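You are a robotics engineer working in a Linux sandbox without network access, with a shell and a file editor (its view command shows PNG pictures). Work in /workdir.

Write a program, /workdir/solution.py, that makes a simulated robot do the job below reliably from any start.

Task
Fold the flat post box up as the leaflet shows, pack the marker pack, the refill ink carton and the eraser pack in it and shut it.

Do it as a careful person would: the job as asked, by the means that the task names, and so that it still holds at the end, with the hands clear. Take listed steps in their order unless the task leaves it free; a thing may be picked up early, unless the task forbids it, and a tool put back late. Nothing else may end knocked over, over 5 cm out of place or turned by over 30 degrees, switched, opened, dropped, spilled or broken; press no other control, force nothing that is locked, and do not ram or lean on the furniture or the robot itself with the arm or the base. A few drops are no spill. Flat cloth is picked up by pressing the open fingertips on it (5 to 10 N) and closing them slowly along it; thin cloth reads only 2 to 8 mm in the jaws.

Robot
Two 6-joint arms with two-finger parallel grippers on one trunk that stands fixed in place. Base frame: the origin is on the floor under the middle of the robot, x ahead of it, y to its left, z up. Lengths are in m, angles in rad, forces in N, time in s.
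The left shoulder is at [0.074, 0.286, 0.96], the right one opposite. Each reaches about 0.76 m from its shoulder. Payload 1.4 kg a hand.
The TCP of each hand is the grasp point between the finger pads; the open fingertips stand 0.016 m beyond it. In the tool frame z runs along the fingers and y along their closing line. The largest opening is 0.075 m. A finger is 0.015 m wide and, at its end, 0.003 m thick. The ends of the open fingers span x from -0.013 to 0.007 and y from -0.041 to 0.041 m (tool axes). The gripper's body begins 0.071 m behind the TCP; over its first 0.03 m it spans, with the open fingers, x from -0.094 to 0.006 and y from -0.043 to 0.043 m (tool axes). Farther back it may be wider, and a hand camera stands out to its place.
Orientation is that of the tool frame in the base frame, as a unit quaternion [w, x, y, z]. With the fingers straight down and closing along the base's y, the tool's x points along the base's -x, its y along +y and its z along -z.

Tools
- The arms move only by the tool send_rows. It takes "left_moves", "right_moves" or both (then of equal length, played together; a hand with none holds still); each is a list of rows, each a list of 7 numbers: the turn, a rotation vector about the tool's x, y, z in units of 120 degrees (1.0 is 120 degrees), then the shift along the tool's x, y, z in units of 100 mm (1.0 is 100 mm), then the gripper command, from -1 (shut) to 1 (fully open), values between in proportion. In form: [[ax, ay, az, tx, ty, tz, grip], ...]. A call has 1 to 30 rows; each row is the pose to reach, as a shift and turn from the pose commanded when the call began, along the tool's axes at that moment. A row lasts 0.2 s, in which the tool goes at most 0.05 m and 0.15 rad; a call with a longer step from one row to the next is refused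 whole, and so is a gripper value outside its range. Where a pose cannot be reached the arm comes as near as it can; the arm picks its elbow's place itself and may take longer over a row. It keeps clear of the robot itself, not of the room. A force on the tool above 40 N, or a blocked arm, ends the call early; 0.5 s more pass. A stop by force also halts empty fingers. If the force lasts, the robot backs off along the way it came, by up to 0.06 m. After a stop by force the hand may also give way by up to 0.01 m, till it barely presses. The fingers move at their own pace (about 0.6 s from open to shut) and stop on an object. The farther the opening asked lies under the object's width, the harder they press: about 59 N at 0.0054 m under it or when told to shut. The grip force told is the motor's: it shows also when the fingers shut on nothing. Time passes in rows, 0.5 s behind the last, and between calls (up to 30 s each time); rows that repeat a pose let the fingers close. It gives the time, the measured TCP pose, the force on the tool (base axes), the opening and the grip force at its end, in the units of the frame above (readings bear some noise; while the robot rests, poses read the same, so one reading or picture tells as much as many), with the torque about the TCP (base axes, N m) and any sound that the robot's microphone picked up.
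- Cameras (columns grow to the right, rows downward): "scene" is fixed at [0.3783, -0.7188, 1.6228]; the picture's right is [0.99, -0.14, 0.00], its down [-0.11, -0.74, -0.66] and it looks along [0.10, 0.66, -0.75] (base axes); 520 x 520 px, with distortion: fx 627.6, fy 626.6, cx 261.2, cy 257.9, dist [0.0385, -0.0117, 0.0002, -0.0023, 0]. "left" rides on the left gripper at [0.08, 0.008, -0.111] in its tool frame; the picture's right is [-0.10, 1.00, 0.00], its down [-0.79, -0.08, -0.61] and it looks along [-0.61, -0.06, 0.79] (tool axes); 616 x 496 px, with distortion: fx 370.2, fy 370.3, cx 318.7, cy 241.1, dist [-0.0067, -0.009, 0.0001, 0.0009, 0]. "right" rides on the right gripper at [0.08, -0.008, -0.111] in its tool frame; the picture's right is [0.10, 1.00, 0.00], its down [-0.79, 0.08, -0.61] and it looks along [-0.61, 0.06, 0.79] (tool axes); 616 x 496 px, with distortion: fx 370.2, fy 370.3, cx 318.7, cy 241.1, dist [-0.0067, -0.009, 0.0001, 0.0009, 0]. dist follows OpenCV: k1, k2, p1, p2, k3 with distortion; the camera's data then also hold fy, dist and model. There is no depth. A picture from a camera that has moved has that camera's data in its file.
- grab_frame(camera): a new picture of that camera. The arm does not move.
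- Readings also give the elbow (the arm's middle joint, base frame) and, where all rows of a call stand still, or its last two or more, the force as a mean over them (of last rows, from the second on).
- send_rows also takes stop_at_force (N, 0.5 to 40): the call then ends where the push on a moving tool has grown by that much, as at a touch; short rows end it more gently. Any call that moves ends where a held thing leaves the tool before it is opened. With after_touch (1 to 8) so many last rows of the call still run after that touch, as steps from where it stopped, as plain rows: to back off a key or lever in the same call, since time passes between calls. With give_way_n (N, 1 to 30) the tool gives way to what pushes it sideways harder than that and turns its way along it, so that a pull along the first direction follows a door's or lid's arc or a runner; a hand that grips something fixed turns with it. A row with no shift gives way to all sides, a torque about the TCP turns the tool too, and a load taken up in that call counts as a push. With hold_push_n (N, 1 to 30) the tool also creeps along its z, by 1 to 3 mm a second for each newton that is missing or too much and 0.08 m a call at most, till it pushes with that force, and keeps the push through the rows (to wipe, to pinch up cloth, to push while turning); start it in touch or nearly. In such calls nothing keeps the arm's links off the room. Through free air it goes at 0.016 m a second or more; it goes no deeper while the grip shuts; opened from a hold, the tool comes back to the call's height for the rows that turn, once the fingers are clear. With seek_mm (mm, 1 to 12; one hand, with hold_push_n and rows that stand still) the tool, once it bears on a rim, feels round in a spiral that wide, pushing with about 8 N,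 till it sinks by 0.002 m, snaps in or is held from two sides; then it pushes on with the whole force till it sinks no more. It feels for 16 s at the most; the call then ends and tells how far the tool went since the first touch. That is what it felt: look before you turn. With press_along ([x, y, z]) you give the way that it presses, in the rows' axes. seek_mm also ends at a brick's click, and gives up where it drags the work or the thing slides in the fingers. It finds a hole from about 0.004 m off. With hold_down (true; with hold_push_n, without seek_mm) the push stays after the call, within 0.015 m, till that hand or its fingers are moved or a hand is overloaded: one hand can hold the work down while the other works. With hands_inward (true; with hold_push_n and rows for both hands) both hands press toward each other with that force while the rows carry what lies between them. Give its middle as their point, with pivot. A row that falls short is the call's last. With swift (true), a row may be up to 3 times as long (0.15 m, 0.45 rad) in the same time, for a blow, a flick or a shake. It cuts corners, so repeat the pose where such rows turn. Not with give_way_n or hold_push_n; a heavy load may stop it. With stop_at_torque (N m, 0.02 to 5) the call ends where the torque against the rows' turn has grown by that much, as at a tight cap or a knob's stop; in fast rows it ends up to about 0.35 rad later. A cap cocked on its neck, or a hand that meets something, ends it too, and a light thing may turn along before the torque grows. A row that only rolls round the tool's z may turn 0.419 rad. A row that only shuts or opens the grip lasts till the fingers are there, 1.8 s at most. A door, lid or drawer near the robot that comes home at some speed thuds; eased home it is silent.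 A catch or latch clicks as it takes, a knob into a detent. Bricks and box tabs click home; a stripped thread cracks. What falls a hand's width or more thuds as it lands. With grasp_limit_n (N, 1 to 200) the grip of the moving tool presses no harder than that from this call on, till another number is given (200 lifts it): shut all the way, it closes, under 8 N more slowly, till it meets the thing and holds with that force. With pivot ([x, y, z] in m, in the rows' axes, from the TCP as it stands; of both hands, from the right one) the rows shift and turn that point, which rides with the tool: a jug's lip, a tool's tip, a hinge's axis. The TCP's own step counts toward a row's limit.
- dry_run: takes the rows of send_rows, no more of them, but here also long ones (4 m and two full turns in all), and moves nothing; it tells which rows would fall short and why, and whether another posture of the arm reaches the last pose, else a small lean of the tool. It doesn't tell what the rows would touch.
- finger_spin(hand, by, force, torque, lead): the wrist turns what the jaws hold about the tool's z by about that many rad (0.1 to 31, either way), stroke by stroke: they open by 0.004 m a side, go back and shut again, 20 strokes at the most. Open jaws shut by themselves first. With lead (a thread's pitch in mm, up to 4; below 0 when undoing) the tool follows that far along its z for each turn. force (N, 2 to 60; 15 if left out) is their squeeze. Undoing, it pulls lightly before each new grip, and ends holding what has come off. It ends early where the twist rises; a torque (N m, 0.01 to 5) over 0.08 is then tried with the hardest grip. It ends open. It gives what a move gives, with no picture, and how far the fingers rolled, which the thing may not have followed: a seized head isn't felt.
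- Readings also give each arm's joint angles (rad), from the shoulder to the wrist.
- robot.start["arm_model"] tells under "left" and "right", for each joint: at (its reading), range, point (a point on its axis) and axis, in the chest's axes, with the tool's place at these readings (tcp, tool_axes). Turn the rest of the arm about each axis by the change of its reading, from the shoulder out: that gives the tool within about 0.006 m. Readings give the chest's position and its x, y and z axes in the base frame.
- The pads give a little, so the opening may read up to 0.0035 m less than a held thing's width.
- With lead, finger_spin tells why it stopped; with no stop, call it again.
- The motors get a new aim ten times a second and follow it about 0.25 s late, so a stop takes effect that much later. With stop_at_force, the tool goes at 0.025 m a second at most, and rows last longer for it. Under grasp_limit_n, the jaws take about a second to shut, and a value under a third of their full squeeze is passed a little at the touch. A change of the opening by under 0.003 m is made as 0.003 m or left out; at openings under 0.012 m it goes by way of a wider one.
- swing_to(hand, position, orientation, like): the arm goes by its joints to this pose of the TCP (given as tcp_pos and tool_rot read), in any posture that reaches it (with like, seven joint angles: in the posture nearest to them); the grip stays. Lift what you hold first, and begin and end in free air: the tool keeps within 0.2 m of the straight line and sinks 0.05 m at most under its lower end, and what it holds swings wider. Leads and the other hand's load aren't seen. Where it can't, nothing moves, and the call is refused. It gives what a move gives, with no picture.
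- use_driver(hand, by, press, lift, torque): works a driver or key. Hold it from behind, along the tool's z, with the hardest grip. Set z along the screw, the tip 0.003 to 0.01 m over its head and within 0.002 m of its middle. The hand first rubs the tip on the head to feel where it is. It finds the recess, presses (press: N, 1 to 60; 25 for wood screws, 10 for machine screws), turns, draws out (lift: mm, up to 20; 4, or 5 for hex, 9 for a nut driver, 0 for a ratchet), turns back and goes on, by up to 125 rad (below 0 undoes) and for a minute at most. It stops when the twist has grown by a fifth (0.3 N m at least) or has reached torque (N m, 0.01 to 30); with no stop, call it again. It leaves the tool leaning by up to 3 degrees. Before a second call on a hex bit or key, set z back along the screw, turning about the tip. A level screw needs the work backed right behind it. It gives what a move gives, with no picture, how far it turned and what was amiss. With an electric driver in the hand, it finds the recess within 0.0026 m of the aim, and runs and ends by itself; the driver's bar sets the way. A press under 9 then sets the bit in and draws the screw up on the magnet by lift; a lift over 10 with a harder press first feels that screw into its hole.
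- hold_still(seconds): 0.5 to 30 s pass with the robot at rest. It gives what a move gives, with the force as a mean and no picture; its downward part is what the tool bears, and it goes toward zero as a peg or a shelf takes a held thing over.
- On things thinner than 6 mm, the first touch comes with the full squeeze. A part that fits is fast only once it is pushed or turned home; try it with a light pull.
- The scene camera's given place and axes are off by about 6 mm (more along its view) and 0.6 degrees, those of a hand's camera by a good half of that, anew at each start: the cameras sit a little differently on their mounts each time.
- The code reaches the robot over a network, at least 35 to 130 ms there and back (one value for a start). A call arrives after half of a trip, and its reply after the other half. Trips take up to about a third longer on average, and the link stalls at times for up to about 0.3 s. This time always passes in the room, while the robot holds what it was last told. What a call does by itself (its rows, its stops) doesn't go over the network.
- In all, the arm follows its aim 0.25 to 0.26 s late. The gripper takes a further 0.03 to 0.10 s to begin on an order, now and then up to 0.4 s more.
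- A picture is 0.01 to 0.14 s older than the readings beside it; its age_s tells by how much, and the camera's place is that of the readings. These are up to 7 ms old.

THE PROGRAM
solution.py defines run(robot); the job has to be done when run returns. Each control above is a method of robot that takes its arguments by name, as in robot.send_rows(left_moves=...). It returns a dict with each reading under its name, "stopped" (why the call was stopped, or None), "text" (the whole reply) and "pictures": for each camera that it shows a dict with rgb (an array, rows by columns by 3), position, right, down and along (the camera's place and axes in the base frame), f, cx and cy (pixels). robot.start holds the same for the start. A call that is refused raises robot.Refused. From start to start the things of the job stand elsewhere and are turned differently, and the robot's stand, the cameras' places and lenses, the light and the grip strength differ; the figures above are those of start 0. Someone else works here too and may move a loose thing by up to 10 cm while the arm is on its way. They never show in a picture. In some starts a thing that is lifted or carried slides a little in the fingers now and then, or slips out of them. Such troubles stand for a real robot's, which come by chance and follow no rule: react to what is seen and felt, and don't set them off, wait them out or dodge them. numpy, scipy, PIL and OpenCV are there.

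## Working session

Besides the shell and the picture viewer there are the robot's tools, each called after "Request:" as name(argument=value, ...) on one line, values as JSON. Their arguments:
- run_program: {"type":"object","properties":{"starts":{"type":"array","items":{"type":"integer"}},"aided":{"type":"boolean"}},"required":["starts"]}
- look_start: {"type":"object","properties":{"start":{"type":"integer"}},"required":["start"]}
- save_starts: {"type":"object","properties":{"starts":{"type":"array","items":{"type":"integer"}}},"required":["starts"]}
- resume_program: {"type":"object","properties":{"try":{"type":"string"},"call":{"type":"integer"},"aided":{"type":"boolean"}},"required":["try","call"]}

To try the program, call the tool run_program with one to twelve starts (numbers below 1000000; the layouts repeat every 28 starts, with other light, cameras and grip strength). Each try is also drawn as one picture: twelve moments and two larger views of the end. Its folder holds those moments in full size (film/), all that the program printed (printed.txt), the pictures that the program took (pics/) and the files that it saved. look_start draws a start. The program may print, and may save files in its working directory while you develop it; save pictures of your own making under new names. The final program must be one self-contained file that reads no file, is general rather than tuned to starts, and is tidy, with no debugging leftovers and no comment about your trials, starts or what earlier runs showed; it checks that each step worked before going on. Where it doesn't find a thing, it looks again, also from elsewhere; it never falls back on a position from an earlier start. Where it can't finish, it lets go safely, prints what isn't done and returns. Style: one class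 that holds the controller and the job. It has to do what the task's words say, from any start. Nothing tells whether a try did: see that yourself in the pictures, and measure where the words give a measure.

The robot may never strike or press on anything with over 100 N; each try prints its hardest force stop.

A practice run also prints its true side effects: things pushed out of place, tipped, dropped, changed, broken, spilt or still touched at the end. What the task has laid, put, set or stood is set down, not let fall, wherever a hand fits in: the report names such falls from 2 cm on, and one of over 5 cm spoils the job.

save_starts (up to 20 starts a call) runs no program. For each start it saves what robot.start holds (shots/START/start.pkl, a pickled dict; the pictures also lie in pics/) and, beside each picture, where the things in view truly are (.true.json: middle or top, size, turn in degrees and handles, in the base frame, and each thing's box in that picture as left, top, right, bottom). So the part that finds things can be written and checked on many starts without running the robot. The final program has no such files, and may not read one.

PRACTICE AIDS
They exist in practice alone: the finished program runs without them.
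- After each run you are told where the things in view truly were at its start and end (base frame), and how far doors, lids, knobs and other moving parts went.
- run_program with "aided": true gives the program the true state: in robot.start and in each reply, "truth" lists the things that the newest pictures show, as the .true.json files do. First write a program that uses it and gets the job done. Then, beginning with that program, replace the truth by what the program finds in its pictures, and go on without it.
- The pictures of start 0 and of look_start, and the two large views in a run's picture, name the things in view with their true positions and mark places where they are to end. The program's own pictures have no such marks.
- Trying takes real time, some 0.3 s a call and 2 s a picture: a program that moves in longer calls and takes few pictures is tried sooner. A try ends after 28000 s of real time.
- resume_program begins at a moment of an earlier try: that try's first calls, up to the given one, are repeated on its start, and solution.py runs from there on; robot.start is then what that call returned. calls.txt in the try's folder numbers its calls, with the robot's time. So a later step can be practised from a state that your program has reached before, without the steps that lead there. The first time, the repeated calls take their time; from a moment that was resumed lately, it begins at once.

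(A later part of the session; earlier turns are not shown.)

```bash
cd /workdir && ls src dev && wc -l src/*.py && cat src/a_geometry.py
```

```text
dev:
dbg.py
ed.py
feas.py
lg.py
lg.sh
lib.py
mk.sh
mock.py
mockall.sh
old
ortho.npy
ortho.py
show.py
t2.py
t3.py
t4.py
t5.py
t_goods.py
t_map.py
tail.py
x.py
y.py
y2.py
y_front.py
y_roll.py

src:
a_geometry.py
a_hunt.py
a_paths.py
b_control.py
c_vision.py
c_zplan.py
d_fold.py
e_pack.py
  337 src/a_geometry.py
   59 src/a_hunt.py
  274 src/a_paths.py
  264 src/b_control.py
  323 src/c_vision.py
  217 src/c_zplan.py
  244 src/d_fold.py
   93 src/e_pack.py
 1811 total
"""Folds a flat post box, packs three goods in it and shuts it.

Lengths are in mm, hinge angles in degrees, joint angles in rad and forces in N. The box frame
has its origin on the table under the middle of the base: u runs toward the lid, v to the left.
"""
import re
from collections import namedtuple
from contextlib import suppress
from functools import partial
from itertools import product
from operator import itemgetter

import cv2
import numpy as np
from scipy.ndimage import binary_fill_holes, binary_opening, distance_transform_edt
from scipy.optimize import least_squares
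from scipy.spatial.transform import Rotation

U, V, UP = np.eye(3)
TABLE = 740.0


# ---------------------------------------------------------------- rigid motions

def unit(v):
    return v / np.linalg.norm(v, axis=-1, keepdims=True)


def dot(a, b):
    return (a * b).sum(-1)


def rot(axis, degrees=1.0):
    return cv2.Rodrigues(np.asarray(axis, float) * np.radians(degrees))[0]


def turn_of(R):
    """Rotation vector in degrees."""
    return np.degrees(Rotation.from_matrix(R[:3, :3]).as_rotvec())


def pose(R=np.eye(3), p=(0, 0, 0)):
    T = np.eye(4)
    T[:3, :3], T[:3, 3] = R, p
    return T


def inv(T):
    return pose(T[:3, :3].T, -T[:3, :3].T @ T[:3, 3])


def apply(T, points):
    return np.asarray(points, float) @ T[:3, :3].T + T[:3, 3]


def about(point, axis, degrees):
    """Turns round a line; degrees may be an array."""
    angle, X = np.radians(degrees)[..., None, None], np.zeros((4, 4))
    X[:3, :3] = [[0, -axis[2], axis[1]], [axis[2], 0, -axis[0]], [-axis[1], axis[0], 0]]
    X[:3, 3] = -X[:3, :3] @ point
    return np.eye(4) + np.sin(angle) * X + (1 - np.cos(angle)) * (X @ X)


def blend(A, B, share):
    return pose(A[:3, :3] @ rot(turn_of(inv(A) @ B), share), A[:3, 3] + (B - A)[:3, 3] * share)


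def on_table(x, y, heading):
    T = about(UP, UP, heading)
    T[..., 0, 3], T[..., 1, 3], T[..., 2, 3] = x, y, TABLE
    return T


def wrap(degrees):
    return (degrees + 180) % 360 - 180


# ---------------------------------------------------------------- the arms

SIDE = {"left": 1, "right": -1}
OTHER = {"left": "right", "right": "left"}
LOWEST = np.array([-2.58, -1.536, 0.035, -1.536, 0.035, -2.059])
HIGHEST = np.array([3.02, 2.059, 3.054, 1.536, 3.107, 2.059])
PARKED = np.array([-0.85, 0.15, 1.65, 1.2, 1.57, 0.0])
STIFFNESS = np.array([75, 75, 75, 36, 15, 11]) * 1000.0  # N mm / rad
DEAD_BAND = np.array([4.4, 16, 8.5, 10, 10.5, 7.5]) / 1000  # friction, as joint lag
DROOP = np.array([0, 2.5, 1, 0, 0, 0]) / 1000
OPEN = 75.0
TIP = 16.0  # the fingertips lie this far beyond the TCP
TOE, HEEL = 7.0, -6.0  # ends of the flat fingertip along the tool's x
FINGER = np.array([(-31, 0, -19), (HEEL, 0, TIP), (TOE, 0, TIP), (TOE, 2.7, TIP), (TOE, 7.5, -11),
                   (TOE, 21.7, -45)])  # outline as the hand's own camera sees it
FINGER_BALLS = np.array([(0, 0, 2, 14), (-15, 0, -24, 24), (-55, 0, -48, 26), (-8, 0, -52, 24),
                         (-84, 0, -52, 18)], float)
BODY_BALLS = np.array([(-20, 0, -82, 40), (-68, 0, -82, 40), (-44, 0, -122, 33), (-44, 0, -166, 40),
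                       (85, 0, -120, 22), (35, 0, -115, 14)], float)
LINK_RADII = np.array([38, 45, 42, 42, 48, 55, 45], float)
PLATFORM = np.array([(-20, 0, 878), (150, 400, 25)], float)  # middle and half size


def solve(hand, T, offsets=0.0):
    """Joint angles for tool poses, their distance from the limits, and points along the links."""
    s, x, z = SIDE[hand], T[..., :3, 0], T[..., :3, 2]
    base, upper, fore = np.array([60, 300 * s, 960.0]), 264.0, 252.24
    wrist = T[..., :3, 3] - 166.3 * z - 44 * x
    out = unit((wrist - base) * [1, 1, 0])

    def ray(angle):
        return out * np.sin(angle)[..., None] + UP * np.cos(angle)[..., None]

    pitch = np.arctan2(-z[..., 2], dot(z, out))
    far = dot(wrist - base, out) - 20 - 74 * np.cos(pitch)
    high = wrist[..., 2] - base[2] + 74 * np.sin(pitch)
    span = np.hypot(far, high)
    lift = np.arctan2(far, high) - np.arccos(
        np.clip((upper ** 2 + span ** 2 - fore ** 2) / (2 * upper * span), -1, 1))
    bend = np.arccos(np.clip((span ** 2 - upper ** 2 - fore ** 2) / (2 * upper * fore), -1, 1))
    slope = lift + bend + 0.24017 - np.pi / 2
    q = np.stack([-s * np.arctan2(out[..., 1], out[..., 0]), lift, bend + 0.24017, pitch - slope,
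                  np.pi / 2 + s * np.arcsin(np.clip(dot(z, np.cross(UP, out)), -1, 1)),
                  -s * np.arctan2(dot(np.cross(x, ray(pitch)), z), -dot(x, ray(pitch)))], -1)
    margin = np.minimum(np.minimum(q - offsets - LOWEST, HIGHEST - q + offsets).min(-1),
                        (upper + fore - 6 - span) / 180)
    elbow, joint = base + 20 * out + upper * ray(lift), wrist - 74 * ray(pitch + np.pi / 2)
    forearm = [joint + (elbow + 60 * ray(slope) - joint) * f for f in (0, 0.25, 0.5, 0.75)]
    links = [wrist + 60 * ray(pitch), *forearm, elbow, elbow - upper / 2 * ray(lift)]
    return q, margin, np.stack(links, -2)


def forward(hand, q):
    """Tool poses and Jacobians at these joint angles."""
    s, T, lines = SIDE[hand], np.eye(4), []
    places = [(60, 960), (80, 960), (80, 1224), (325, 1284), (399, 1284), (434.3, 1284)]
    angles = np.moveaxis(np.degrees(q) - [0, 0, 90, 0, 90, 0], -1, 0)
    for (x, z), axis, angle in zip(places, (-s * UP, V, V, V, s * UP, -s * U), angles):
        T = T @ about((x, 300 * s, z), axis, angle)
        lines.append([T @ (x, 300 * s, z, 1), T @ (*axis, 0)])
    points, axes = np.moveaxis(lines, 0, -2)[..., :3]
    T = T @ pose(rot(V, 90), (565.3, 300 * s, 1240))
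    return T, np.swapaxes(np.concatenate([np.cross(axes, T[..., None, :3, 3] - points), axes], -1), -1, -2)


def led(hand, T, force, offsets):
    """The poses that have to be commanded for the fingertips to exert these forces."""
    q = solve(hand, T)[0] - offsets
    return forward(hand, q + (force[..., None] * forward(hand, q)[1][..., :3, :]).sum(-2) / STIFFNESS)[0]


def arm_balls(hand, T, opening, offsets=0.0):
    """Joint margin and balls (x, y, z, radius) that cover the fingers, the hand and the arm."""
    _, margin, links = solve(hand, T, offsets)
    local = np.vstack([FINGER_BALLS, FINGER_BALLS, BODY_BALLS])
    jaw = np.repeat([0.5, -0.5, 0], [len(FINGER_BALLS), len(FINGER_BALLS), len(BODY_BALLS)])
    middles = local[:, :3] @ np.swapaxes(T[..., :3, :3], -1, -2) + T[..., None, :3, 3]
    middles = middles + np.multiply.outer(opening, jaw)[..., None] * T[..., None, :3, 1]
    middles = np.concatenate([middles, links], -2)
    radii = np.broadcast_to(np.r_[local[:, 3], LINK_RADII], middles.shape[:-1])
    return margin, np.concatenate([middles, radii[..., None]], -1)


def gap(a, b):
    """Smallest distance between two sets of balls."""
    p, q = a[..., :3], b[..., :3]
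    squares = dot(p, p)[..., :, None] + dot(q, q)[..., None, :] - 2 * p @ np.swapaxes(q, -1, -2)
    return (np.sqrt(np.abs(squares)) - a[..., :, None, 3] - b[..., None, :, 3]).min((-1, -2), initial=1000)


def stance(heading=0.0, pitch=0.0, lean=0.0):
    """Tool axes: fingers down and closing across the heading, then pointing ahead by pitch and
    to the left by lean."""
    return rot(UP, heading) @ rot(U, lean) @ rot(V, 180 - pitch)


def aim(R, point, opening, force=(0, 0, 0), at=None, lead=0.0):
    """A waypoint: the middle between the fingertips (or a spot that much nearer to their toes) is
    at the point and exerts the force, there or at another point."""
    T = pose(R, point - R @ [lead, 0, TIP])
    return T, np.r_[opening, force, np.cross((point if at is None else at) - T[:3, 3], force)]


def lowest(R):
    """Where the fingertip is lowest, between heel and toe."""
    return np.clip(-60 * R[2, 0], HEEL / 2, TOE)


def shifted(waypoint, shift=(0, 0, 0), opening=None):
    """The same waypoint moved along, without its force."""
    T, effort = waypoint
    return pose(p=shift) @ T, np.r_[effort[0] if opening is None else opening, np.zeros(6)]


# ---------------------------------------------------------------- the box

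CARD = 2.8


def cut_blank():
    """Name -> parent, point on the hinge, hinge axis and flat outline of each panel."""
    def mirror(points):
        return [(u, -v) for u, v in points[::-1]]

    def strip(parent, u, axis, *half):
        return parent, np.array([u, 0, CARD / 2]), axis, [*half, *mirror(half)]

    panels = {"base": strip(None, 0, V, (61.6, 91.5), (-61.6, 91.5)),
              "front": strip("base", -61.6, V, (-61.6, 92.8), (-109.6, 92.8)),
              "top": strip("front", -109.6, V, (-109.6, 89.2), (-116.5, 89.2)),
              "inner": strip("top", -116.5, V, (-116.5, 89.2), (-163.7, 86.3)),
              "back": strip("base", 61.6, -V, (109.6, 92), (61.6, 92)),
              "lid": strip("back", 109.6, -V, (222.8, 87.5), (109.6, 87.5)),
              "flap": strip("lid", 222.8, -V, (262.8, 71), (222.8, 82.5))}
    side = [(58.2, 91.5), (58.2, 139.8), (-58.3, 139.8), (-58.3, 91.5)]
    front_ear = [(-58.3, 94.6), (-58.3, 138.3), (-99.5, 138.3), (-119.3, 127.5), (-119.3, 94.6)]
    back_ear = [(113.5, 94.6), (113.5, 127.5), (94.5, 138.3), (58.2, 138.3), (58.2, 94.6)]
    wing = [(215.7, 87.5), (201, 127.6), (158, 127.6), (135, 114), (122, 103), (117.3, 95.5),
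            (115.3, 87.5)]
    for which, s in SIDE.items():
        for name, parent, u, v, axis, outline in (
                ("side", "base", 0, 91.5, s * U, side),
                ("front ear", which + " side", -58.3, 91.5, V, front_ear),
                ("back ear", which + " side", 58.2, 91.5, -V, back_ear),
                ("wing", "lid", 175, 86.8, s * U, wing)):
            panels[f"{which} {name}"] = (parent, np.array([u, v * s, CARD / 2]), axis,
                                         outline if s > 0 else mirror(outline))
    return panels


PANELS = cut_blank()
NAMES = list(PANELS)
HINGES = NAMES[1:]


def carries(hinge, panel):
    return panel is not None and (panel == hinge or carries(hinge, PANELS[panel][0]))


CARRIED = np.array([[carries(hinge, panel) for hinge in HINGES] for panel in NAMES])


def sample_edges():
    """Rows of panel number, u, v, outward direction and 'is a cut' along all edges of the blank."""
    def ring(points):
        return list(zip(points, points[1:] + points[:1]))

    edges = []
    for name, (_, _, _, outline) in PANELS.items():
        creases = [PANELS[h][1:3] for h in HINGES if name in (h, PANELS[h][0])]
        for a, b in ring(outline):
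            cut = not any(max(abs(np.cross([*end, 0] - point, axis)[2]) for end in (a, b)) < 1
                          for point, axis in creases)
            if name == "inner" and cut and a[0] == b[0]:
                edges += [(name, (a[0] - tab, v), (a[0] - tab, w), True) for v, w, tab in (
                    (86, 68, 0), (65, 35, 2.7), (32, -32, 0), (-35, -65, 2.7), (-68, -86, 0))]
            else:
                edges.append((name, a, b, cut))
    for v, w in ((32, 68.7), (-68.7, -32)):
        slot = [(-58.3, v), (-58.3, w), (-53.3, w), (-53.3, v)]
        edges += [("base", a, b, True) for a, b in ring(slot)]
    rows = []
    for name, a, b, cut in edges:
        way = np.subtract(b, a)
        count = max(1, int(np.linalg.norm(way) / 4))
        rows += [(NAMES.index(name), *(a + way * f), unit(way)[1], -unit(way)[0], cut)
                 for f in (np.arange(count) + 0.5) / count]
    return np.array(rows)


EDGES = sample_edges()


def panel_poses(angles):
    """Poses of all panels in the box frame."""
    poses = {"base": np.eye(4)}
    for name, angle in zip(HINGES, angles):
        parent, point, axis, _ = PANELS[name]
        poses[name] = poses[parent] @ about(point, axis, angle)
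    return np.array(list(poses.values()))


def visible_cuts(poses, eye):
    """Points on the cut edges that the eye sees, the edges' directions, the outward directions
    and the panel numbers."""
    rows = EDGES[EDGES[:, 5] > 0]
    panel = rows[:, 0].astype(int)
    eyes = np.array([apply(inv(T), eye) for T in poses])
    face = np.where(eyes[panel, 2] > CARD / 2, CARD, 0)
    points = np.einsum("nij,nj->ni", poses[panel, :3], np.c_[rows[:, 1:3], face, np.ones(len(rows))])
    outward = np.einsum("nij,nj->ni", poses[panel, :3, :2], rows[:, 3:5])
    seen = np.ones(len(rows), bool)
    for i, name in enumerate(NAMES):
        local, corners = apply(inv(poses[i]), points), np.array(PANELS[name][3], float)
        normals = unit(np.roll(corners, -1, 0) - corners)[:, ::-1] * [1, -1]
        for z in (0, CARD):
            share = (z - local[:, 2]) / (eyes[i, 2] - local[:, 2] + 1e-9)
            hit = local[:, :2] + share[:, None] * (eyes[i, :2] - local[:, :2])
            inside = (hit @ normals.T - dot(corners, normals)).max(1) < 0.5
            seen &= ~(inside & (share > 0.004) & (share < 1) & (panel != i))
    along = np.cross(poses[panel, :3, 2], outward)
    return points[seen], along[seen], outward[seen], panel[seen]


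# ---------------------------------------------------------------- pictures

def told_pose(picture):
    a, _, b = np.linalg.svd(np.column_stack([picture[k] for k in ("right", "down", "along")]))
    return pose(a @ b, np.array(picture["position"]) * 1000)


def project(picture, camera, points):
    """Pixels of points; far outside the picture for points that the camera can't see."""
    local = apply(inv(camera), points)
    depth = np.maximum(local[..., 2], 1)
    x, y = local[..., 0] / depth + 100 * (depth < 20), local[..., 1] / depth
    k1, k2, p1, p2, _ = picture["dist"]
    r2 = np.minimum(x * x + y * y, 2)
    gain = 1 + k1 * r2 + k2 * r2 * r2 + 2 * np.clip(p1 * y + p2 * x, -0.1, 0.1)
    return np.stack([(x * gain + p2 * r2) * picture["f"] + picture["cx"],
                     (y * gain + p1 * r2) * picture["fy"] + picture["cy"]], -1)


def sample(image, pixels):
    """Values of an image at a grid of pixels; zero outside."""
    return cv2.remap(image, np.clip(pixels, -9, 9999).astype("f4"), None, cv2.INTER_LINEAR)


def edge_normals(picture, camera, points, along):
    pixels = project(picture, camera, points)
    return pixels, unit(project(picture, camera, points + along) - pixels + 1e-9)[:, ::-1] * [1, -1]


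def edge_strength(inside, outside):
    """How much two sets of features (see BoxPacker.features) look like the rim of a card face."""
    step = np.linalg.norm(inside[..., :3] - outside[..., :3], axis=-1)
    weight = np.minimum(inside[..., 4], outside[..., 4])
    return step * weight * (1 - 0.5 * outside[..., 3] * (outside[..., 0] > inside[..., 0]))
```

```bash
cd /workdir && cat src/a_paths.py
```

```text
# ---------------------------------------------------------------- strokes of the hands
# Each function gives named lists of waypoints in the box frame for tool axes R.

# One way to do a step; holds are the ways in which the other hand may keep the blank still meanwhile,
# and sequels those in which it may finish the step while the first hand stays where its strokes end.
Way = namedtuple("Way", "name hand strokes keys cost holds sequels")
Hold = namedtuple("Hold", "point R force opening shut", defaults=(0, 0))
HOVER = 55.0
LAST = {"front": "inner", "back": "flap"}  # the panels that end these two chains
PRISE = {"left side": 16, "right side": 16, "front": 12, "back": 9}  # the push that lifts a flat edge
COUNTER = 0.3  # share of a push that the holding hand leans against
PACE = {"prise": 4, "enter": 4, "hold": 9, "bend": 8, "roll": 8, "stand": 8, "press": 4, "release": 16}  # mm a row
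GRIP_HEIGHT, GRIP_FORCE = 6.0, 14.0  # of the fingertips on the goods
SLOTS = dict(zip(GOODS, ((14, 25, 0), (-21, -23, 39), (-22, -23, -41))))  # u on the way down, u at rest, v
PRESSING = [stance(heading, pitch, lean) for heading in range(0, 360, 30)
            for pitch, lean in ((0, 0), (30, 0), (0, 30), (0, -30), (25, 30), (25, -30), (48, 0))]


def press_holds(points, force):
    return [Hold((*point[:2], CARD), R, force, 0) for point in points for R in PRESSING]


def grip_holds(points, force, heading=0):
    return [Hold(point, stance(heading + flip, pitch), force, 36)
            for point in points for flip in (0, 180) for pitch in (-25, 0, 20, 40)]


FRONT_GRIPS = grip_holds([(-58, v, 28) for v in (-55, 0, 55)], 8, 90)
RIM_PRESSES = [Hold((-55.5, v, 53), rot(V, -35) @ stance(heading, pitch), 15, 8, 8)  # clear of the closing lid
               for v in (-40, 0, 40) for heading in (90, -90) for pitch in (0, 15, 30)]
BASE_PRESSES = [hold for hold in press_holds([(20, v) for v in (-30, 0, 30)], 25)  # clear of the upright lid
                if ((BODY_BALLS[:, :3] - TIP * UP) @ hold.R[0] + BODY_BALLS[:, 3]).max() < 50]


def key_poses(strokes):
    """A few of the poses that the strokes pass through, with the forces and the openings there."""
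    path = sum(strokes.values(), [])
    keys = [shifted(path[0], UP * HOVER)]
    for T, effort in path:
        if all(np.abs(T - key)[:3].max(0) @ [40, 40, 40, 1] + 3 * np.abs(effort - other)[1:4].max() > 22 for key, other in keys):
            keys.append((T, effort))
    poses, efforts = map(np.array, zip(*keys))
    return poses, efforts[:, 1:4], efforts[:, 0]


def hinge_line(name, along):
    """A point on the hinge of a flat panel, the hinge's axis, the way out and how far the edge is."""
    _, point, axis, _ = PANELS[name]
    out, outline = np.cross(UP, axis), PANELS[LAST.get(name, name)][3]
    return point + along * np.abs(axis), axis, out, dot(outline - point[:2], out[:2]).max()


def holding(point, R, force, opening, shut):
    """Takes a standing wall between the fingers, or sets their tips on the card, and presses down."""
    def at(height, opening, force=0):
        return aim(R, point + height * UP, opening, -UP * force, lead=lowest(R))

    return {"hold": [at(3, opening), at(3, shut)] + [at(0, shut)] * (3 if opening > shut else 1) + [at(0, shut, force)],
            "release": [at(0, shut), at(2, opening), at(4, opening), at(6, opening), shifted(at(6, opening), -60 * R[:, 2])]}


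def swinging(which, end, R, now, over=163):
    """Pinches an ear and turns it round its corner, nearly up to its side."""
    away, inward, start = (-U if end == "front" else U), -SIDE[which] * V, max(now, 26)

    def turned(angle, opening, height=31):
        Q, turn = (rot(np.cross(away, inward), a) for a in (angle, max(angle, start)))
        return aim(turn @ R, 58.3 * away - 91.5 * inward + Q @ away * 46 + height * UP, opening, lead=lowest(R))

    return {"grip": [turned(now + 3, 60), turned(start, 16), turned(start, 0), turned(start, 0)],
            "swing": [turned(angle, 0) for angle in np.linspace(start, over, 12)] + [turned(over, 0)],
            "release": [turned(angle, 0) for angle in np.linspace(over, 90, 5)]
            + [turned(90, 24), turned(90, 24), turned(90, 24, 75)]}


def folded(name, **angles):
    """Pose of a panel when the hinges have these angles."""
    return panel_poses([angles.get(hinge, 0) for hinge in HINGES])[NAMES.index(name)]


def with_finger(R, side, point, opening, force=(0, 0, 0)):
    """A waypoint with the tip of the finger that lies toward that side at the point."""
    across = R[:, 1] * np.sign(R[:, 1] @ side)
    return aim(R, point - across * opening / 2, opening, force, np.asarray(point), lowest(R))


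def at_edge(name, along, R, angle, lean, force=(0, 0, 0), drop=0.0, outside=0.0):
    """A waypoint with a finger's pad at the free edge of a panel, its tip lower by drop."""
    hinge, axis, out, length = hinge_line(name, along)
    point = hinge + rot(axis, angle) @ (out * length - UP * CARD / 2) - drop * rot(axis, max(angle, 80)) @ out
    return with_finger(rot(axis, -np.interp(angle, (30, 90), (lean, 0))) @ R, out, point + out * outside,
                       np.interp(angle, (30, 90), (44, 34)), force)


def landing(name, along, R, lean, push):
    """A fingertip slides along the table against the edge of a panel that lies flat."""
    out = hinge_line(name, along)[2]
    return [at_edge(name, along, R, 0, lean, drop=-5, outside=7), at_edge(name, along, R, 0, lean, -4 * UP, outside=7),
            at_edge(name, along, R, 0, lean, -(4 + push / 4) * UP - push * out)]


def bending(name, along, R, now):
    """A finger's pad lifts the edge of a side, gets behind it and bends it so far over that it
    springs back to upright."""
    _, axis, out, length = hinge_line(name, along)
    gap, at = length * np.sin(np.radians(np.clip(now, 0, 90))), partial(at_edge, name, along, R, lean=16)

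    def behind(angle, force=5.0):
        way = rot(axis, angle) @ (UP - out * np.interp(angle, (10, 30, 90), (2, 1, 0.15)))
        return at(angle, force=way * force, drop=np.interp(angle, (35, 65, 95, 130), (min(gap, 15), 15, 15, 12)))

    return {"enter": landing(name, along, R, 16, 12) if gap < 16 else [
                at(now, drop=-5, outside=14), at(now, drop=15, outside=14), at(now, drop=15)],
            "bend": [behind(angle) for angle in (30, 50, 70, 90, 110, 128, 145, 158) if angle > now + 4],
            "release": [behind(133, 2.5), behind(108, 1), at(78, drop=10, outside=4), shifted(at(78, outside=4), 40 * UP)]}


def rolling(along, R, front, now):
    """The back of one finger pushes the upper half of the front wall over and down; the other
    finger backs the wall, and the jaws squeeze both halves together."""
    def behind(front, over, opening, force=0, shift=(0, 0, 0)):
        point = apply(chained("inner", front, 0.6 * over, 0.4 * over), (-144, along, 0))
        return with_finger(R, U, point + shift, opening, rot(V, front + 0.8 * over) @ UP * force)

    def backing(u, z, opening, force):
        return with_finger(rot(V, -33) @ R, -U, (u, along, z), opening, force * U)

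    if now > 80:
        enter = [backing(-112, 26, OPEN, 0), backing(-85, 30, OPEN, 2), backing(-63, 37, OPEN, 7), backing(-63, 37, 36, 7)]
    else:
        enter = [behind(front, now, 60, shift=(-30, 0, 0)), behind(front, now, 60, shift=(-8, 0, 0)),
                 behind(70, now + 8, 60, 3, (-4, 0, 0))]
        enter += [behind(90, over, 66, 7) for over in (20, 45, 70, 95) if over > now + 15]
    return {"roll": enter + [behind(90, 118, 36 if now > 80 else 56, 9), behind(90, 135, 30, 9)],
            "squeeze": [aim(R, np.array([u, along, 16]), opening, -force * UP, lead=lowest(R))
                        for u, opening, force in ((-50, 28, 7), (-54, 18, 5), (-58, 0, 2), (-58, 0, 2), (-58, 0, 2))]}


def pinched(name, along, R, first, second, angle, force=(0, 0, 0), opening=0):
    """A waypoint with the last panel of a chain between the fingers."""
    hinge, _, out, _ = hinge_line(name, along)
    T = chained(name, first, second, angle)
    tilt = Rotation.align_vectors([T[:3, 2]], [-out])[0].as_matrix()
    return aim(tilt @ R, apply(T, hinge + 24 * out), opening, force, lead=lowest(R))


def pinching(name, along, R, first, second, now):
    """Brings one finger under the last panel of a chain, and pinches it."""
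    hinge, _, out, length = hinge_line(name, along)
    slope = now + (first + second) * ("wing" not in name)
    angle = now - slope + np.interp(slope, (0, 70, 125), (42, 70, 125))
    shut = [pinched(name, along, R, first, second, angle, opening=opening) for opening in (14, 0, 0)]

    def under(far):
        u, v, z = apply(chained(name, first, second, now), hinge + far * out - 13 * UP)
        return with_finger(shut[0][0][:3, :3], out, (u, v, max(z, 0)), 44, -3 * UP * (z < 0))

    return [under(length + 20), under(length - 6)] + shut


def withdrawing(rest):
    return [rest] + [shifted(rest, -far * rest[0][:3, 2], 36) for far in (0, 4, 60)]


def erecting(along, R, *now):
    """Pulls the front wall upright by its inner half."""
    def held(front, over, force=0):
        return pinched("inner", along, R, front, over / 2, over / 2, rot(V, front) @ (UP - 0.6 * U) * force)

    return {"grip": pinching("inner", along, R, *now), "bend": [held(25, 30, 5), held(60, 15, 5), held(88, 6, 6)],
            "release": withdrawing(held(50, 25))}


def lifting(along, R, *now):
    """Pulls the lid up taut by its flap, which bends the crease of the back wall, then turns the flap in."""
    def held(back, lid, flap, pull=0, press=0):
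        return pinched("flap", along, R, back, lid, flap, rot(-V, back + lid) @ U * pull - press * UP)

    return {"grip": pinching("flap", along, R, *now),
            "raise": [held(18, 30, 0, 2), held(22, 50, 0, 5), held(58, 17, 0, 8), held(58, 17, 0, 8)],
            "turn": [held(40, 20, 0), held(10, 12, 60, press=3), held(0, 0, 112, press=5), held(0, 0, 112, press=5)],
            "release": withdrawing(held(5, 7, 60))}


def pulling(name, along, R, back, lid, now):
    """Pinches a wing of the raised lid and turns it up while it lays the lid down. Then
    one fingertip stands on the lid, and the other closes on the panel and presses it nearly flat."""
    hinge, axis, out, _ = hinge_line(name, along)

    def standing(angle, force, height=0, lever=32):
        span, rise = 58 - lever * np.cos(np.radians(183 - angle)), 32 * np.sin(np.radians(183 - angle)) - 2.2
        return with_finger(rot(axis, np.degrees(np.arctan2(rise, span))) @ R, -out, hinge - 58 * out + UP * (CARD / 2 + height),
                           np.hypot(span, rise), -force * UP - 3.5 * out * (height < 10))

    return {"grip": pinching(name, along, R, back, lid, now),
            "pull": [pinched(name, along, R, back * share, lid * share, max(angle, now), -force * UP)
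                     for share, angle, force in ((0.7, 65, 3), (0.35, 85, 5), (0, 112, 5))],
            "bend": [standing(75, 1, 7)],
            "stand": [standing(75, 5), standing(75, 23)],
            "press": [standing(angle, 23) for angle in (100, 120, 135, 150, 170)] + [standing(178, 23, lever=40)] * 3,
            "release": [standing(140, 14), standing(80, 4), standing(80, 0, 65)]}


def shutting(along, R, back, lid):
    """The shut fingers lift the lid by its front corner, then push low on it, so that the back wall
    stands up before the lid comes down. From half way on they sink straight down, or the box would slide."""
    def at(back, lid, far, force=0.0, drag=0.3, shift=(0, 0, 0)):
        Q = rot(V, np.interp(back + lid, (110, 145), (35, 24))) @ R
        u, v, z = apply(folded("lid", back=back, lid=lid), (109.6 + far, along, 0)) + shift
        return aim(Q, np.array([u, v, max(z, 2)]), 0, rot(-V, back + lid) @ (UP + U * drag) * force, lead=lowest(Q))

    if back + lid < 65:
        strokes = {"enter": [at(back, lid, 113, shift=(40, 0, 10)), at(back, lid, 113, shift=(26, 0, -16)),
                             at(back, lid, 113, 1, -0.5, (-4, 0, -16))],
                   "raise": [at(max(back, 35), max(lid, 25), 85, 2), at(65, max(lid, 22), 38, 3)]}
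    else:
        strokes = {"enter": [at(back, lid, 30, shift=(45, 0, 20)), at(back, lid, 22, shift=(14, 0, 0))],
                   "raise": [at(80, lid, 22, 4)]}
    return {**strokes, "bend": [at(90, max(lid, 28), 36, 6), at(90, max(lid, 45), 38, 7)],
            "slide": [at(90, max(lid, 45), 50, 4), at(90, max(lid, 47), 64, 3)], "sink": [at(90, 90, 42, 15, 0)]}


def tucking(along, R):
    """The back of the shut fingers pushes the flap in, past the front wall."""
    def at(u, z, force=0.0):
        return aim(R, np.array([u, along, z]), 0, force * U, lead=lowest(R))

    return {"enter": [at(-110, 85), at(-104, 66)], "push": [at(-76, 66, 1), at(-62, 64, 3), at(-55, 62, 5)],
            "follow": [at(-55, 58, 5)], "release": [at(-70, 66), at(-100, 110)]}


def pressing(along, R):
    """The shut fingers press on the top of the doubled front wall."""
    def at(height, force=0):
        return aim(R, np.array([-55, along, 52 + height]), 4, -force * UP, lead=lowest(R))

    return {"press": [at(12), at(0, 4), at(0, 12), at(0, 12)], "seat": [at(0, 22), at(0, 22)], "release": [at(3), at(50)]}


def chained(name, first, second, angle):
    """Pose of a panel that hangs on two others, for the angles of the three hinges."""
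    parent = PANELS[name][0]
    return folded(name, **{PANELS[parent][0]: first, parent: second, name: angle})


def way_of(name, hand, strokes, cost=0.0, holds=(), sequels=()):
    return Way(name, hand, strokes, key_poses(strokes), cost, holds, sequels)


def picking(name, R):
    """Takes one of the goods across its width, in its own frame."""
    def at(z, opening):
        return aim(R, (GRIP_HEIGHT + z + abs(R[2, 1]) * wide / 2.5) * UP, opening)

    wide = GOODS[name][1] + 22
    return {"view": [at(75, OPEN)], "reach": [at(30, wide), at(0, wide)], "grip": [at(0, 0)] * 3, "lift": [at(95, 0)]}


def placing(name, R):
    """Lowers one of the goods clear of the walls, shifts it to its place and sets it down."""
    def at(u, z, opening=0, force=0):
        return aim(R, np.array([u, v, CARD + GRIP_HEIGHT + z]), opening, -force * UP)

    (entry, rest, v), loose = SLOTS[name], GOODS[name][1] + 7
    return {"lower": [at(entry, 55), at(entry, 5), at(rest, 2), at(rest, 0, 0, 2)],
            "release": [at(rest, 0, loose)] * 3 + [at(rest, 22, loose), at(entry, 60, loose), at(0, 95, OPEN)]}


def firmness(hand, points):
    """A stretched arm presses less firmly; this counts like room."""
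    return np.interp(np.linalg.norm(points[..., :2] - (60, 300 * SIDE[hand]), axis=-1), (590, 625, 640, 740), (50, 16, 8, 0))
```

```bash
cd /workdir && cat src/b_control.py
```

```text
# Parts of the estimated state. Each arm has six joint offsets, a shift of its base (2), a shift
# of its tool (3) and the sag of its wrist; the scene camera has a shift and a turn.
PLACE, FOLDS = slice(0, 3), slice(3, 17)
ERRORS = {"scene": slice(17, 23), "left": slice(23, 35), "right": slice(35, 47)}
# Places to which the box may be moved, as steps in x, y and heading from where it lies.
STEP, MOST_STEPS = np.array([25, 25, 12]), np.array([12, 16, 16])
ARMS_APART = np.array([-2, 8])  # least gap between the arms as they are and as they are commanded
# How far a detour takes the first joint, the middle ones and the last toward their parked angles.
DETOURS = [(0, 0, 0), (0, 1, 0), (0.4, 0, 0), (0.3, 0.5, 0), (0.5, 0.5, 1), (1, 0, 0)]
MATCH = 0.4  # the box counts as seen if this share of its edges is found
ARM_DOUBT = [0.7, 1, 1, 3, 3, 3, 7, 5, 1.5, 1.5, 1.5, 1]


class BoxPacker:
    """The controller and the job."""

    def __init__(self, robot):
        self.robot, self.reading = robot, robot.start
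        self.state = np.zeros(47)
        self.state[[ERRORS[hand].stop - 1 for hand in SIDE]] = 1.8
        self.doubt = np.diag(np.r_[[8, 8, 2], [0.3] * 14, [7] * 3, [0.7] * 3, ARM_DOUBT * 2] ** 2)
        self.sent, self.joints, self.effort, self.lag, self.extra, self.settled = ({} for _ in range(6))
        for hand in SIDE:
            self.effort[hand] = np.r_[OPEN, np.zeros(6)]
            self.rebase(hand)
            self.settled[hand] = 4
        self.mount = {h: inv(self.sent[h]) @ told_pose(robot.start["pictures"][h]) for h in SIDE}
        self.mount_error = {hand: np.zeros(3) for hand in SIDE}
        self.mount_shifts = {hand: [] for hand in SIDE}
        self.ground = np.full((*MAP_SIZE, 3), 500.0)
        self.tray, self.goods, self.packed, self.picture = None, {}, set(), None
        self.helper, self.hold, self.clicks = None, None, 0

    # ------------------------------------------------------------ what is known

    @property
    def box(self):
        return on_table(*self.state[PLACE])

    def angle(self, hinge):
        return self.state[FOLDS][HINGES.index(hinge)]

    def panel(self, name):
        return panel_poses(self.state[FOLDS])[NAMES.index(name)]

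    def forget(self, index, value, spread):
        self.doubt[index], self.doubt[:, index] = 0, 0
        self.state[index], self.doubt[index, index] = value, spread ** 2

    def expect(self, hinge, angle=None, spread=15.0):
        """Notes what an action should have done to a hinge."""
        self.forget(FOLDS.start + HINGES.index(hinge), self.angle(hinge) if angle is None else angle,
                    spread)

    def expect_folds(self, spread, **angles):
        for hinge, angle in angles.items():
            self.expect(hinge, angle, spread)

    def expect_place(self, spread=8.0, place=None):
        """Notes that the box may have moved."""
        for i, value in enumerate(self.state[PLACE].copy() if place is None else place):
            self.forget(i, value, spread if i < 2 else spread / 2.5)

    def read_joints(self, hand):
        return np.delete(self.reading[hand + "_joint angles"], 2)

    def opening(self, hand):
        return self.reading[hand + "_gripper_width"] * 1000

    def joint_error(self, hand, q, errors):
        T, J = forward(hand, q)
        weight = np.r_[-UP, np.cross(T[:3, :3] @ [-30, 0, -110], -UP)] @ J / 400
        return np.radians(errors[:6] + errors[11] * weight * [0, 0, 0, 1, 1, 0])

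    def true_pose(self, hand, q, errors=None):
        """Where the tool really is when the motors read q."""
        errors = self.state[ERRORS[hand]] if errors is None else errors
        T = forward(hand, q + self.joint_error(hand, q, errors))[0]
        return pose(p=(*errors[6:8], 0)) @ T @ pose(p=errors[8:11])

    def motor_angles(self, hand, T):
        errors = self.state[ERRORS[hand]]
        q = solve(hand, pose(p=(*-errors[6:8], 0)) @ T @ pose(p=-errors[8:11]))[0]
        return q - self.joint_error(hand, q, errors)

    def tool(self, hand):
        """Measured pose of the tool in the box frame."""
        return inv(self.box) @ self.true_pose(hand, self.read_joints(hand))

    # ------------------------------------------------------------ moving

    def rebase(self, hand):
        """The robot has taken the pose at which it stopped for its command."""
        self.joints[hand], self.lag[hand], self.extra[hand] = self.read_joints(hand), np.zeros(6), np.zeros(6)
        self.sent[hand], self.settled[hand] = forward(hand, self.joints[hand])[0], 0
        self.effort[hand] = np.r_[self.effort[hand][0], np.zeros(6)]

    def settle(self, hand):
        """Learns from where a free arm has come to rest what its command and its friction are."""
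        q, lead = self.read_joints(hand), self.lag[hand] * DEAD_BAND - DROOP
        self.settled[hand] = 1 if np.abs(q - self.joints[hand]).max() > 0.05 else self.settled[hand] + 1
        self.sent[hand] = blend(self.sent[hand], forward(hand, q + lead)[0], 1 / min(self.settled[hand], 4))
        self.lag[hand] = np.clip((solve(hand, self.sent[hand])[0] + DROOP - q) / DEAD_BAND, -1, 1)
        self.joints[hand], self.extra[hand] = q, np.zeros(6)

    def send(self, steps):
        """One call of rows, from lists of (commanded pose, joint angles, effort)."""
        rows = {}
        for hand, todo in steps.items():
            changes = [(inv(self.sent[hand]) @ T, effort[0]) for T, _, effort in todo]
            rows[hand + "_moves"] = [np.r_[turn_of(T) / 120, T[:3, 3] / 100, np.clip(2 * opening / OPEN - 1, -1, 1)].tolist()
                                     for T, opening in changes]
        try:
            self.reading = self.robot.send_rows(**rows)
        except self.robot.Refused as refusal:
            self.log("REFUSED", str(refusal)[:150])
            for hand in steps:
                self.joints[hand] = self.read_joints(hand)
            return False
        self.clicks += str(self.reading.get("heard")).count("click")
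        short = re.search(r"out of reach\D*(\d+)", self.reading["text"])
        for hand, todo in steps.items():
            if self.reading["stopped"] and not short:
                self.rebase(hand)
            elif not short or int(short[1]) > 1:
                self.sent[hand], self.joints[hand], self.effort[hand] = todo[int(short[1]) - 2 if short else -1]
        return not (short or self.reading["stopped"])

    def limit_grip(self, hand, force=200):
        row = [0] * 6 + [min(2 * self.effort[hand][0] / OPEN - 1, 1)]
        self.reading = self.robot.send_rows(**{hand + "_moves": [row]}, grasp_limit_n=force)

    def play(self, tracks):
        """Sends lists of (joint angles, effort), leading the soft joints by what friction and the
        wanted force take. Returns whether the robot got through them."""
        steps, origins = {hand: [] for hand in tracks}, []
        for i in range(min(map(len, tracks.values()))):
            goals, parts = {}, 1
            for hand, track in tracks.items():
                q, effort = track[i]
                self.lag[hand] = np.clip(self.lag[hand] + (q - self.joints[hand]) / 0.004, -1, 1)
                lead = self.lag[hand] * DEAD_BAND - DROOP + effort[1:] @ forward(hand, q)[1] / STIFFNESS
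                lead += self.extra[hand] * min(np.linalg.norm(effort[1:4]) / 3.5, 1)
                self.joints[hand], self.effort[hand] = q, effort
                before = steps[hand][-1][0] if steps[hand] else self.sent[hand]
                goals[hand] = before, forward(hand, np.clip(q + lead, LOWEST, HIGHEST))[0]
                change = inv(before) @ goals[hand][1]
                parts = max(parts, np.linalg.norm(change[:3, 3]) / 48, np.linalg.norm(turn_of(change)) / 8.3)
            origins += [i] * int(np.ceil(parts))
            for hand, (before, goal) in goals.items():
                steps[hand] += [(blend(before, goal, f), self.joints[hand], self.effort[hand])
                                for f in np.linspace(0, 1, int(np.ceil(parts)) + 1)[1:]]
        for i in range(0, len(origins), 30):
            if not self.send({hand: todo[i:i + 30] for hand, todo in steps.items()}):
                # A panel that gives way between the fingers ends the call too; that is no reason to stop.
                row = re.search(r"row (\d+).*left the tool", self.reading["text"])
                return bool(row) and self.play({hand: track[origins[i + int(row[1]) - 1]:] for hand, track in tracks.items()})
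        return True

    def move(self, paths, step=12.0, frame=None):
        """Takes hands through waypoints in straight lines; the frame is the box's unless given."""
        frame = self.box if frame is None else frame
        now = {hand: (self.true_pose(hand, self.joints[hand]), self.effort[hand]) for hand in paths}
        tracks = {hand: [] for hand in paths}
        for i in range(max(map(len, paths.values()))):
            goals, parts = {}, 1
            for hand, path in paths.items():
                T, effort = path[min(i, len(path) - 1)]
                goals[hand] = frame @ T, np.r_[effort[0], (effort[1:].reshape(2, 3) @ frame[:3, :3].T).ravel()]
                change, more = inv(now[hand][0]) @ goals[hand][0], goals[hand][1] - now[hand][1]
                parts = max(parts, np.linalg.norm(change[:3, 3]) / step, np.linalg.norm(more[1:4]) * 3 / step,
                            np.linalg.norm(turn_of(change)) / min(6, step / 2), abs(more[0]) / 20)
            for hand, (T, effort) in goals.items():
                start, before = now[hand]
                tracks[hand] += [(self.motor_angles(hand, blend(start, T, f)), before + (effort - before) * f)
                                 for f in np.linspace(0, 1, int(np.ceil(parts)) + 1)[1:]]
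            now = goals
        return self.play(tracks)

    def insist(self, hand, times=1, most=75.0):
        """Leads an arm that pushes and is held back by as much more as it lacks, up to a limit."""
        q = self.joints[hand]
        J = forward(hand, q)[1][:3]
        for _ in range(times):
            lack = q - self.read_joints(hand)
            if np.linalg.norm(J @ lack) < 3:
                break
            extra = self.extra[hand] + lack
            self.extra[hand] = extra * min(1, most / np.linalg.norm(J @ extra))
            if not self.play({hand: [(q, self.effort[hand])]}):
                return False
        return True

    def room(self, points):
        """Distances from the table's front edge, from anything on the table, and from tall things."""
        cell = np.clip((points[..., :2] - MAP_CORNER) / CELL + 0.5, 0, np.array(MAP_SIZE) - 1).astype(int)
        return np.moveaxis(self.ground[cell[..., 0], cell[..., 1]], -1, 0)

    def clearance(self, balls):
        """Distance from the robot's platform, the table and what stands about."""
        radius, height = balls[..., 3], balls[..., 2] - TABLE
        _, low, tall = self.room(balls)
        platform = np.linalg.norm(np.maximum(np.abs(balls[..., :3] - PLATFORM[0]) - PLATFORM[1], 0), axis=-1) - 30
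        table = height + np.where(np.arange(radius.shape[-1]) < 2 * len(FINGER_BALLS), 100, 10)
        return (np.min([platform, table, tall + height / 5, np.hypot(low, np.maximum(height - 25, 0))], 0) - radius).min(-1)

    def box_balls(self, box):
        rows = EDGES[::4]
        poses = box @ panel_poses(self.state[FOLDS])[rows[:, 0].astype(int)]
        return np.einsum("nij,nj->ni", poses, np.c_[rows[:, 1:3], np.ones((len(rows), 2))])

    def raised(self, hand, T, height):
        """The pose at that height, pointing outward as far as the wrist needs it."""
        axis = np.cross(unit(np.r_[T[:2, 3] - [60, 300 * SIDE[hand]], 0]), UP)
        poses = np.array([pose(rot(axis, tilt) @ T[:3, :3], (*T[:2, 3], height)) for tilt in range(0, 70, 10)])
        return poses[np.argmax(np.minimum(solve(hand, poses)[1], min(0.15, solve(hand, T)[1])))]

    def route(self, hand, goal, opening):
        """Poses that lead to the goal, and by how much they come nearer to things than they should."""
        start, other = self.true_pose(hand, self.joints[hand]), OTHER[hand]
        other_arm = arm_balls(other, self.true_pose(other, self.joints[other]), self.effort[other][0])[1]
        box, best = self.box_balls(self.box), (None, np.inf)
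        for detour, height in product(DETOURS, (0, 90, 140, 200, 270)):
            ends = [start, goal]
            if height:
                ends = [self.raised(hand, T, max(T[2, 3], TABLE + height)) for T in ends]
            stops = [solve(hand, T)[0] for T in ends]
            if any(detour):
                stops[1:1] = [q + (PARKED - q) * np.repeat(detour, (1, 4, 1)) for q in stops]
            poses = [blend(start, ends[0], f) for f in np.linspace(0, 1, int(ends[0][2, 3] - start[2, 3] + 69) // 35)]
            for a, b in zip(stops, stops[1:]):
                poses += [forward(hand, q)[0] for q in np.linspace(a, b, int(np.abs(b - a).max() / 0.1) + 2)[1:]]
            poses += [blend(ends[1], goal, f) for f in np.linspace(0, 1, int(ends[1][2, 3] - goal[2, 3]) // 35 + 2)[1:]]
            margin, balls = arm_balls(hand, np.array(poses), opening)
            room = np.array([self.clearance(balls), gap(balls, other_arm) - 10, gap(balls, box), margin * 300 + 15])
            lack = (np.minimum(room[:, [0, -1]].min(1), 15)[:, None] - room).max()
            if lack < best[1]:
                best = poses, lack
            if lack < 1:
                break
        return best

    def travel(self, hand, waypoint, frame=None):
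        """Goes to a waypoint through free air."""
        goal, opening = (self.box if frame is None else frame) @ waypoint[0], waypoint[1][0]
        before = self.effort[hand][0]
        poses, lack = self.route(hand, goal, max(opening, before))
        if lack > 5 and not self.hold and frame is not None and self.route(OTHER[hand], forward(OTHER[hand], PARKED)[0], OPEN)[1] < 5:
            self.park(OTHER[hand])
            poses, lack = self.route(hand, goal, max(opening, before))
        if lack > 15:
            raise RuntimeError(f"no free way for the {hand} arm")
        poses[-1:] = [blend(poses[-2], goal, f) for f in (0.55, 0.85, 1)]
        self.play({hand: [(self.motor_angles(hand, T), np.r_[opening if i else before, np.zeros(6)])
                          for i, T in enumerate(poses[1:])]})
        self.settle(hand)

    def park(self, hand):
        if np.abs(self.joints[hand] - PARKED).max() > 0.15:
            self.travel(hand, (forward(hand, PARKED)[0], [OPEN]), np.eye(4))

    def set_jaws(self, hand, *openings):
        self.play({hand: [(self.joints[hand], np.r_[opening, self.effort[hand][1:]]) for opening in np.repeat(openings, 2)]})
```

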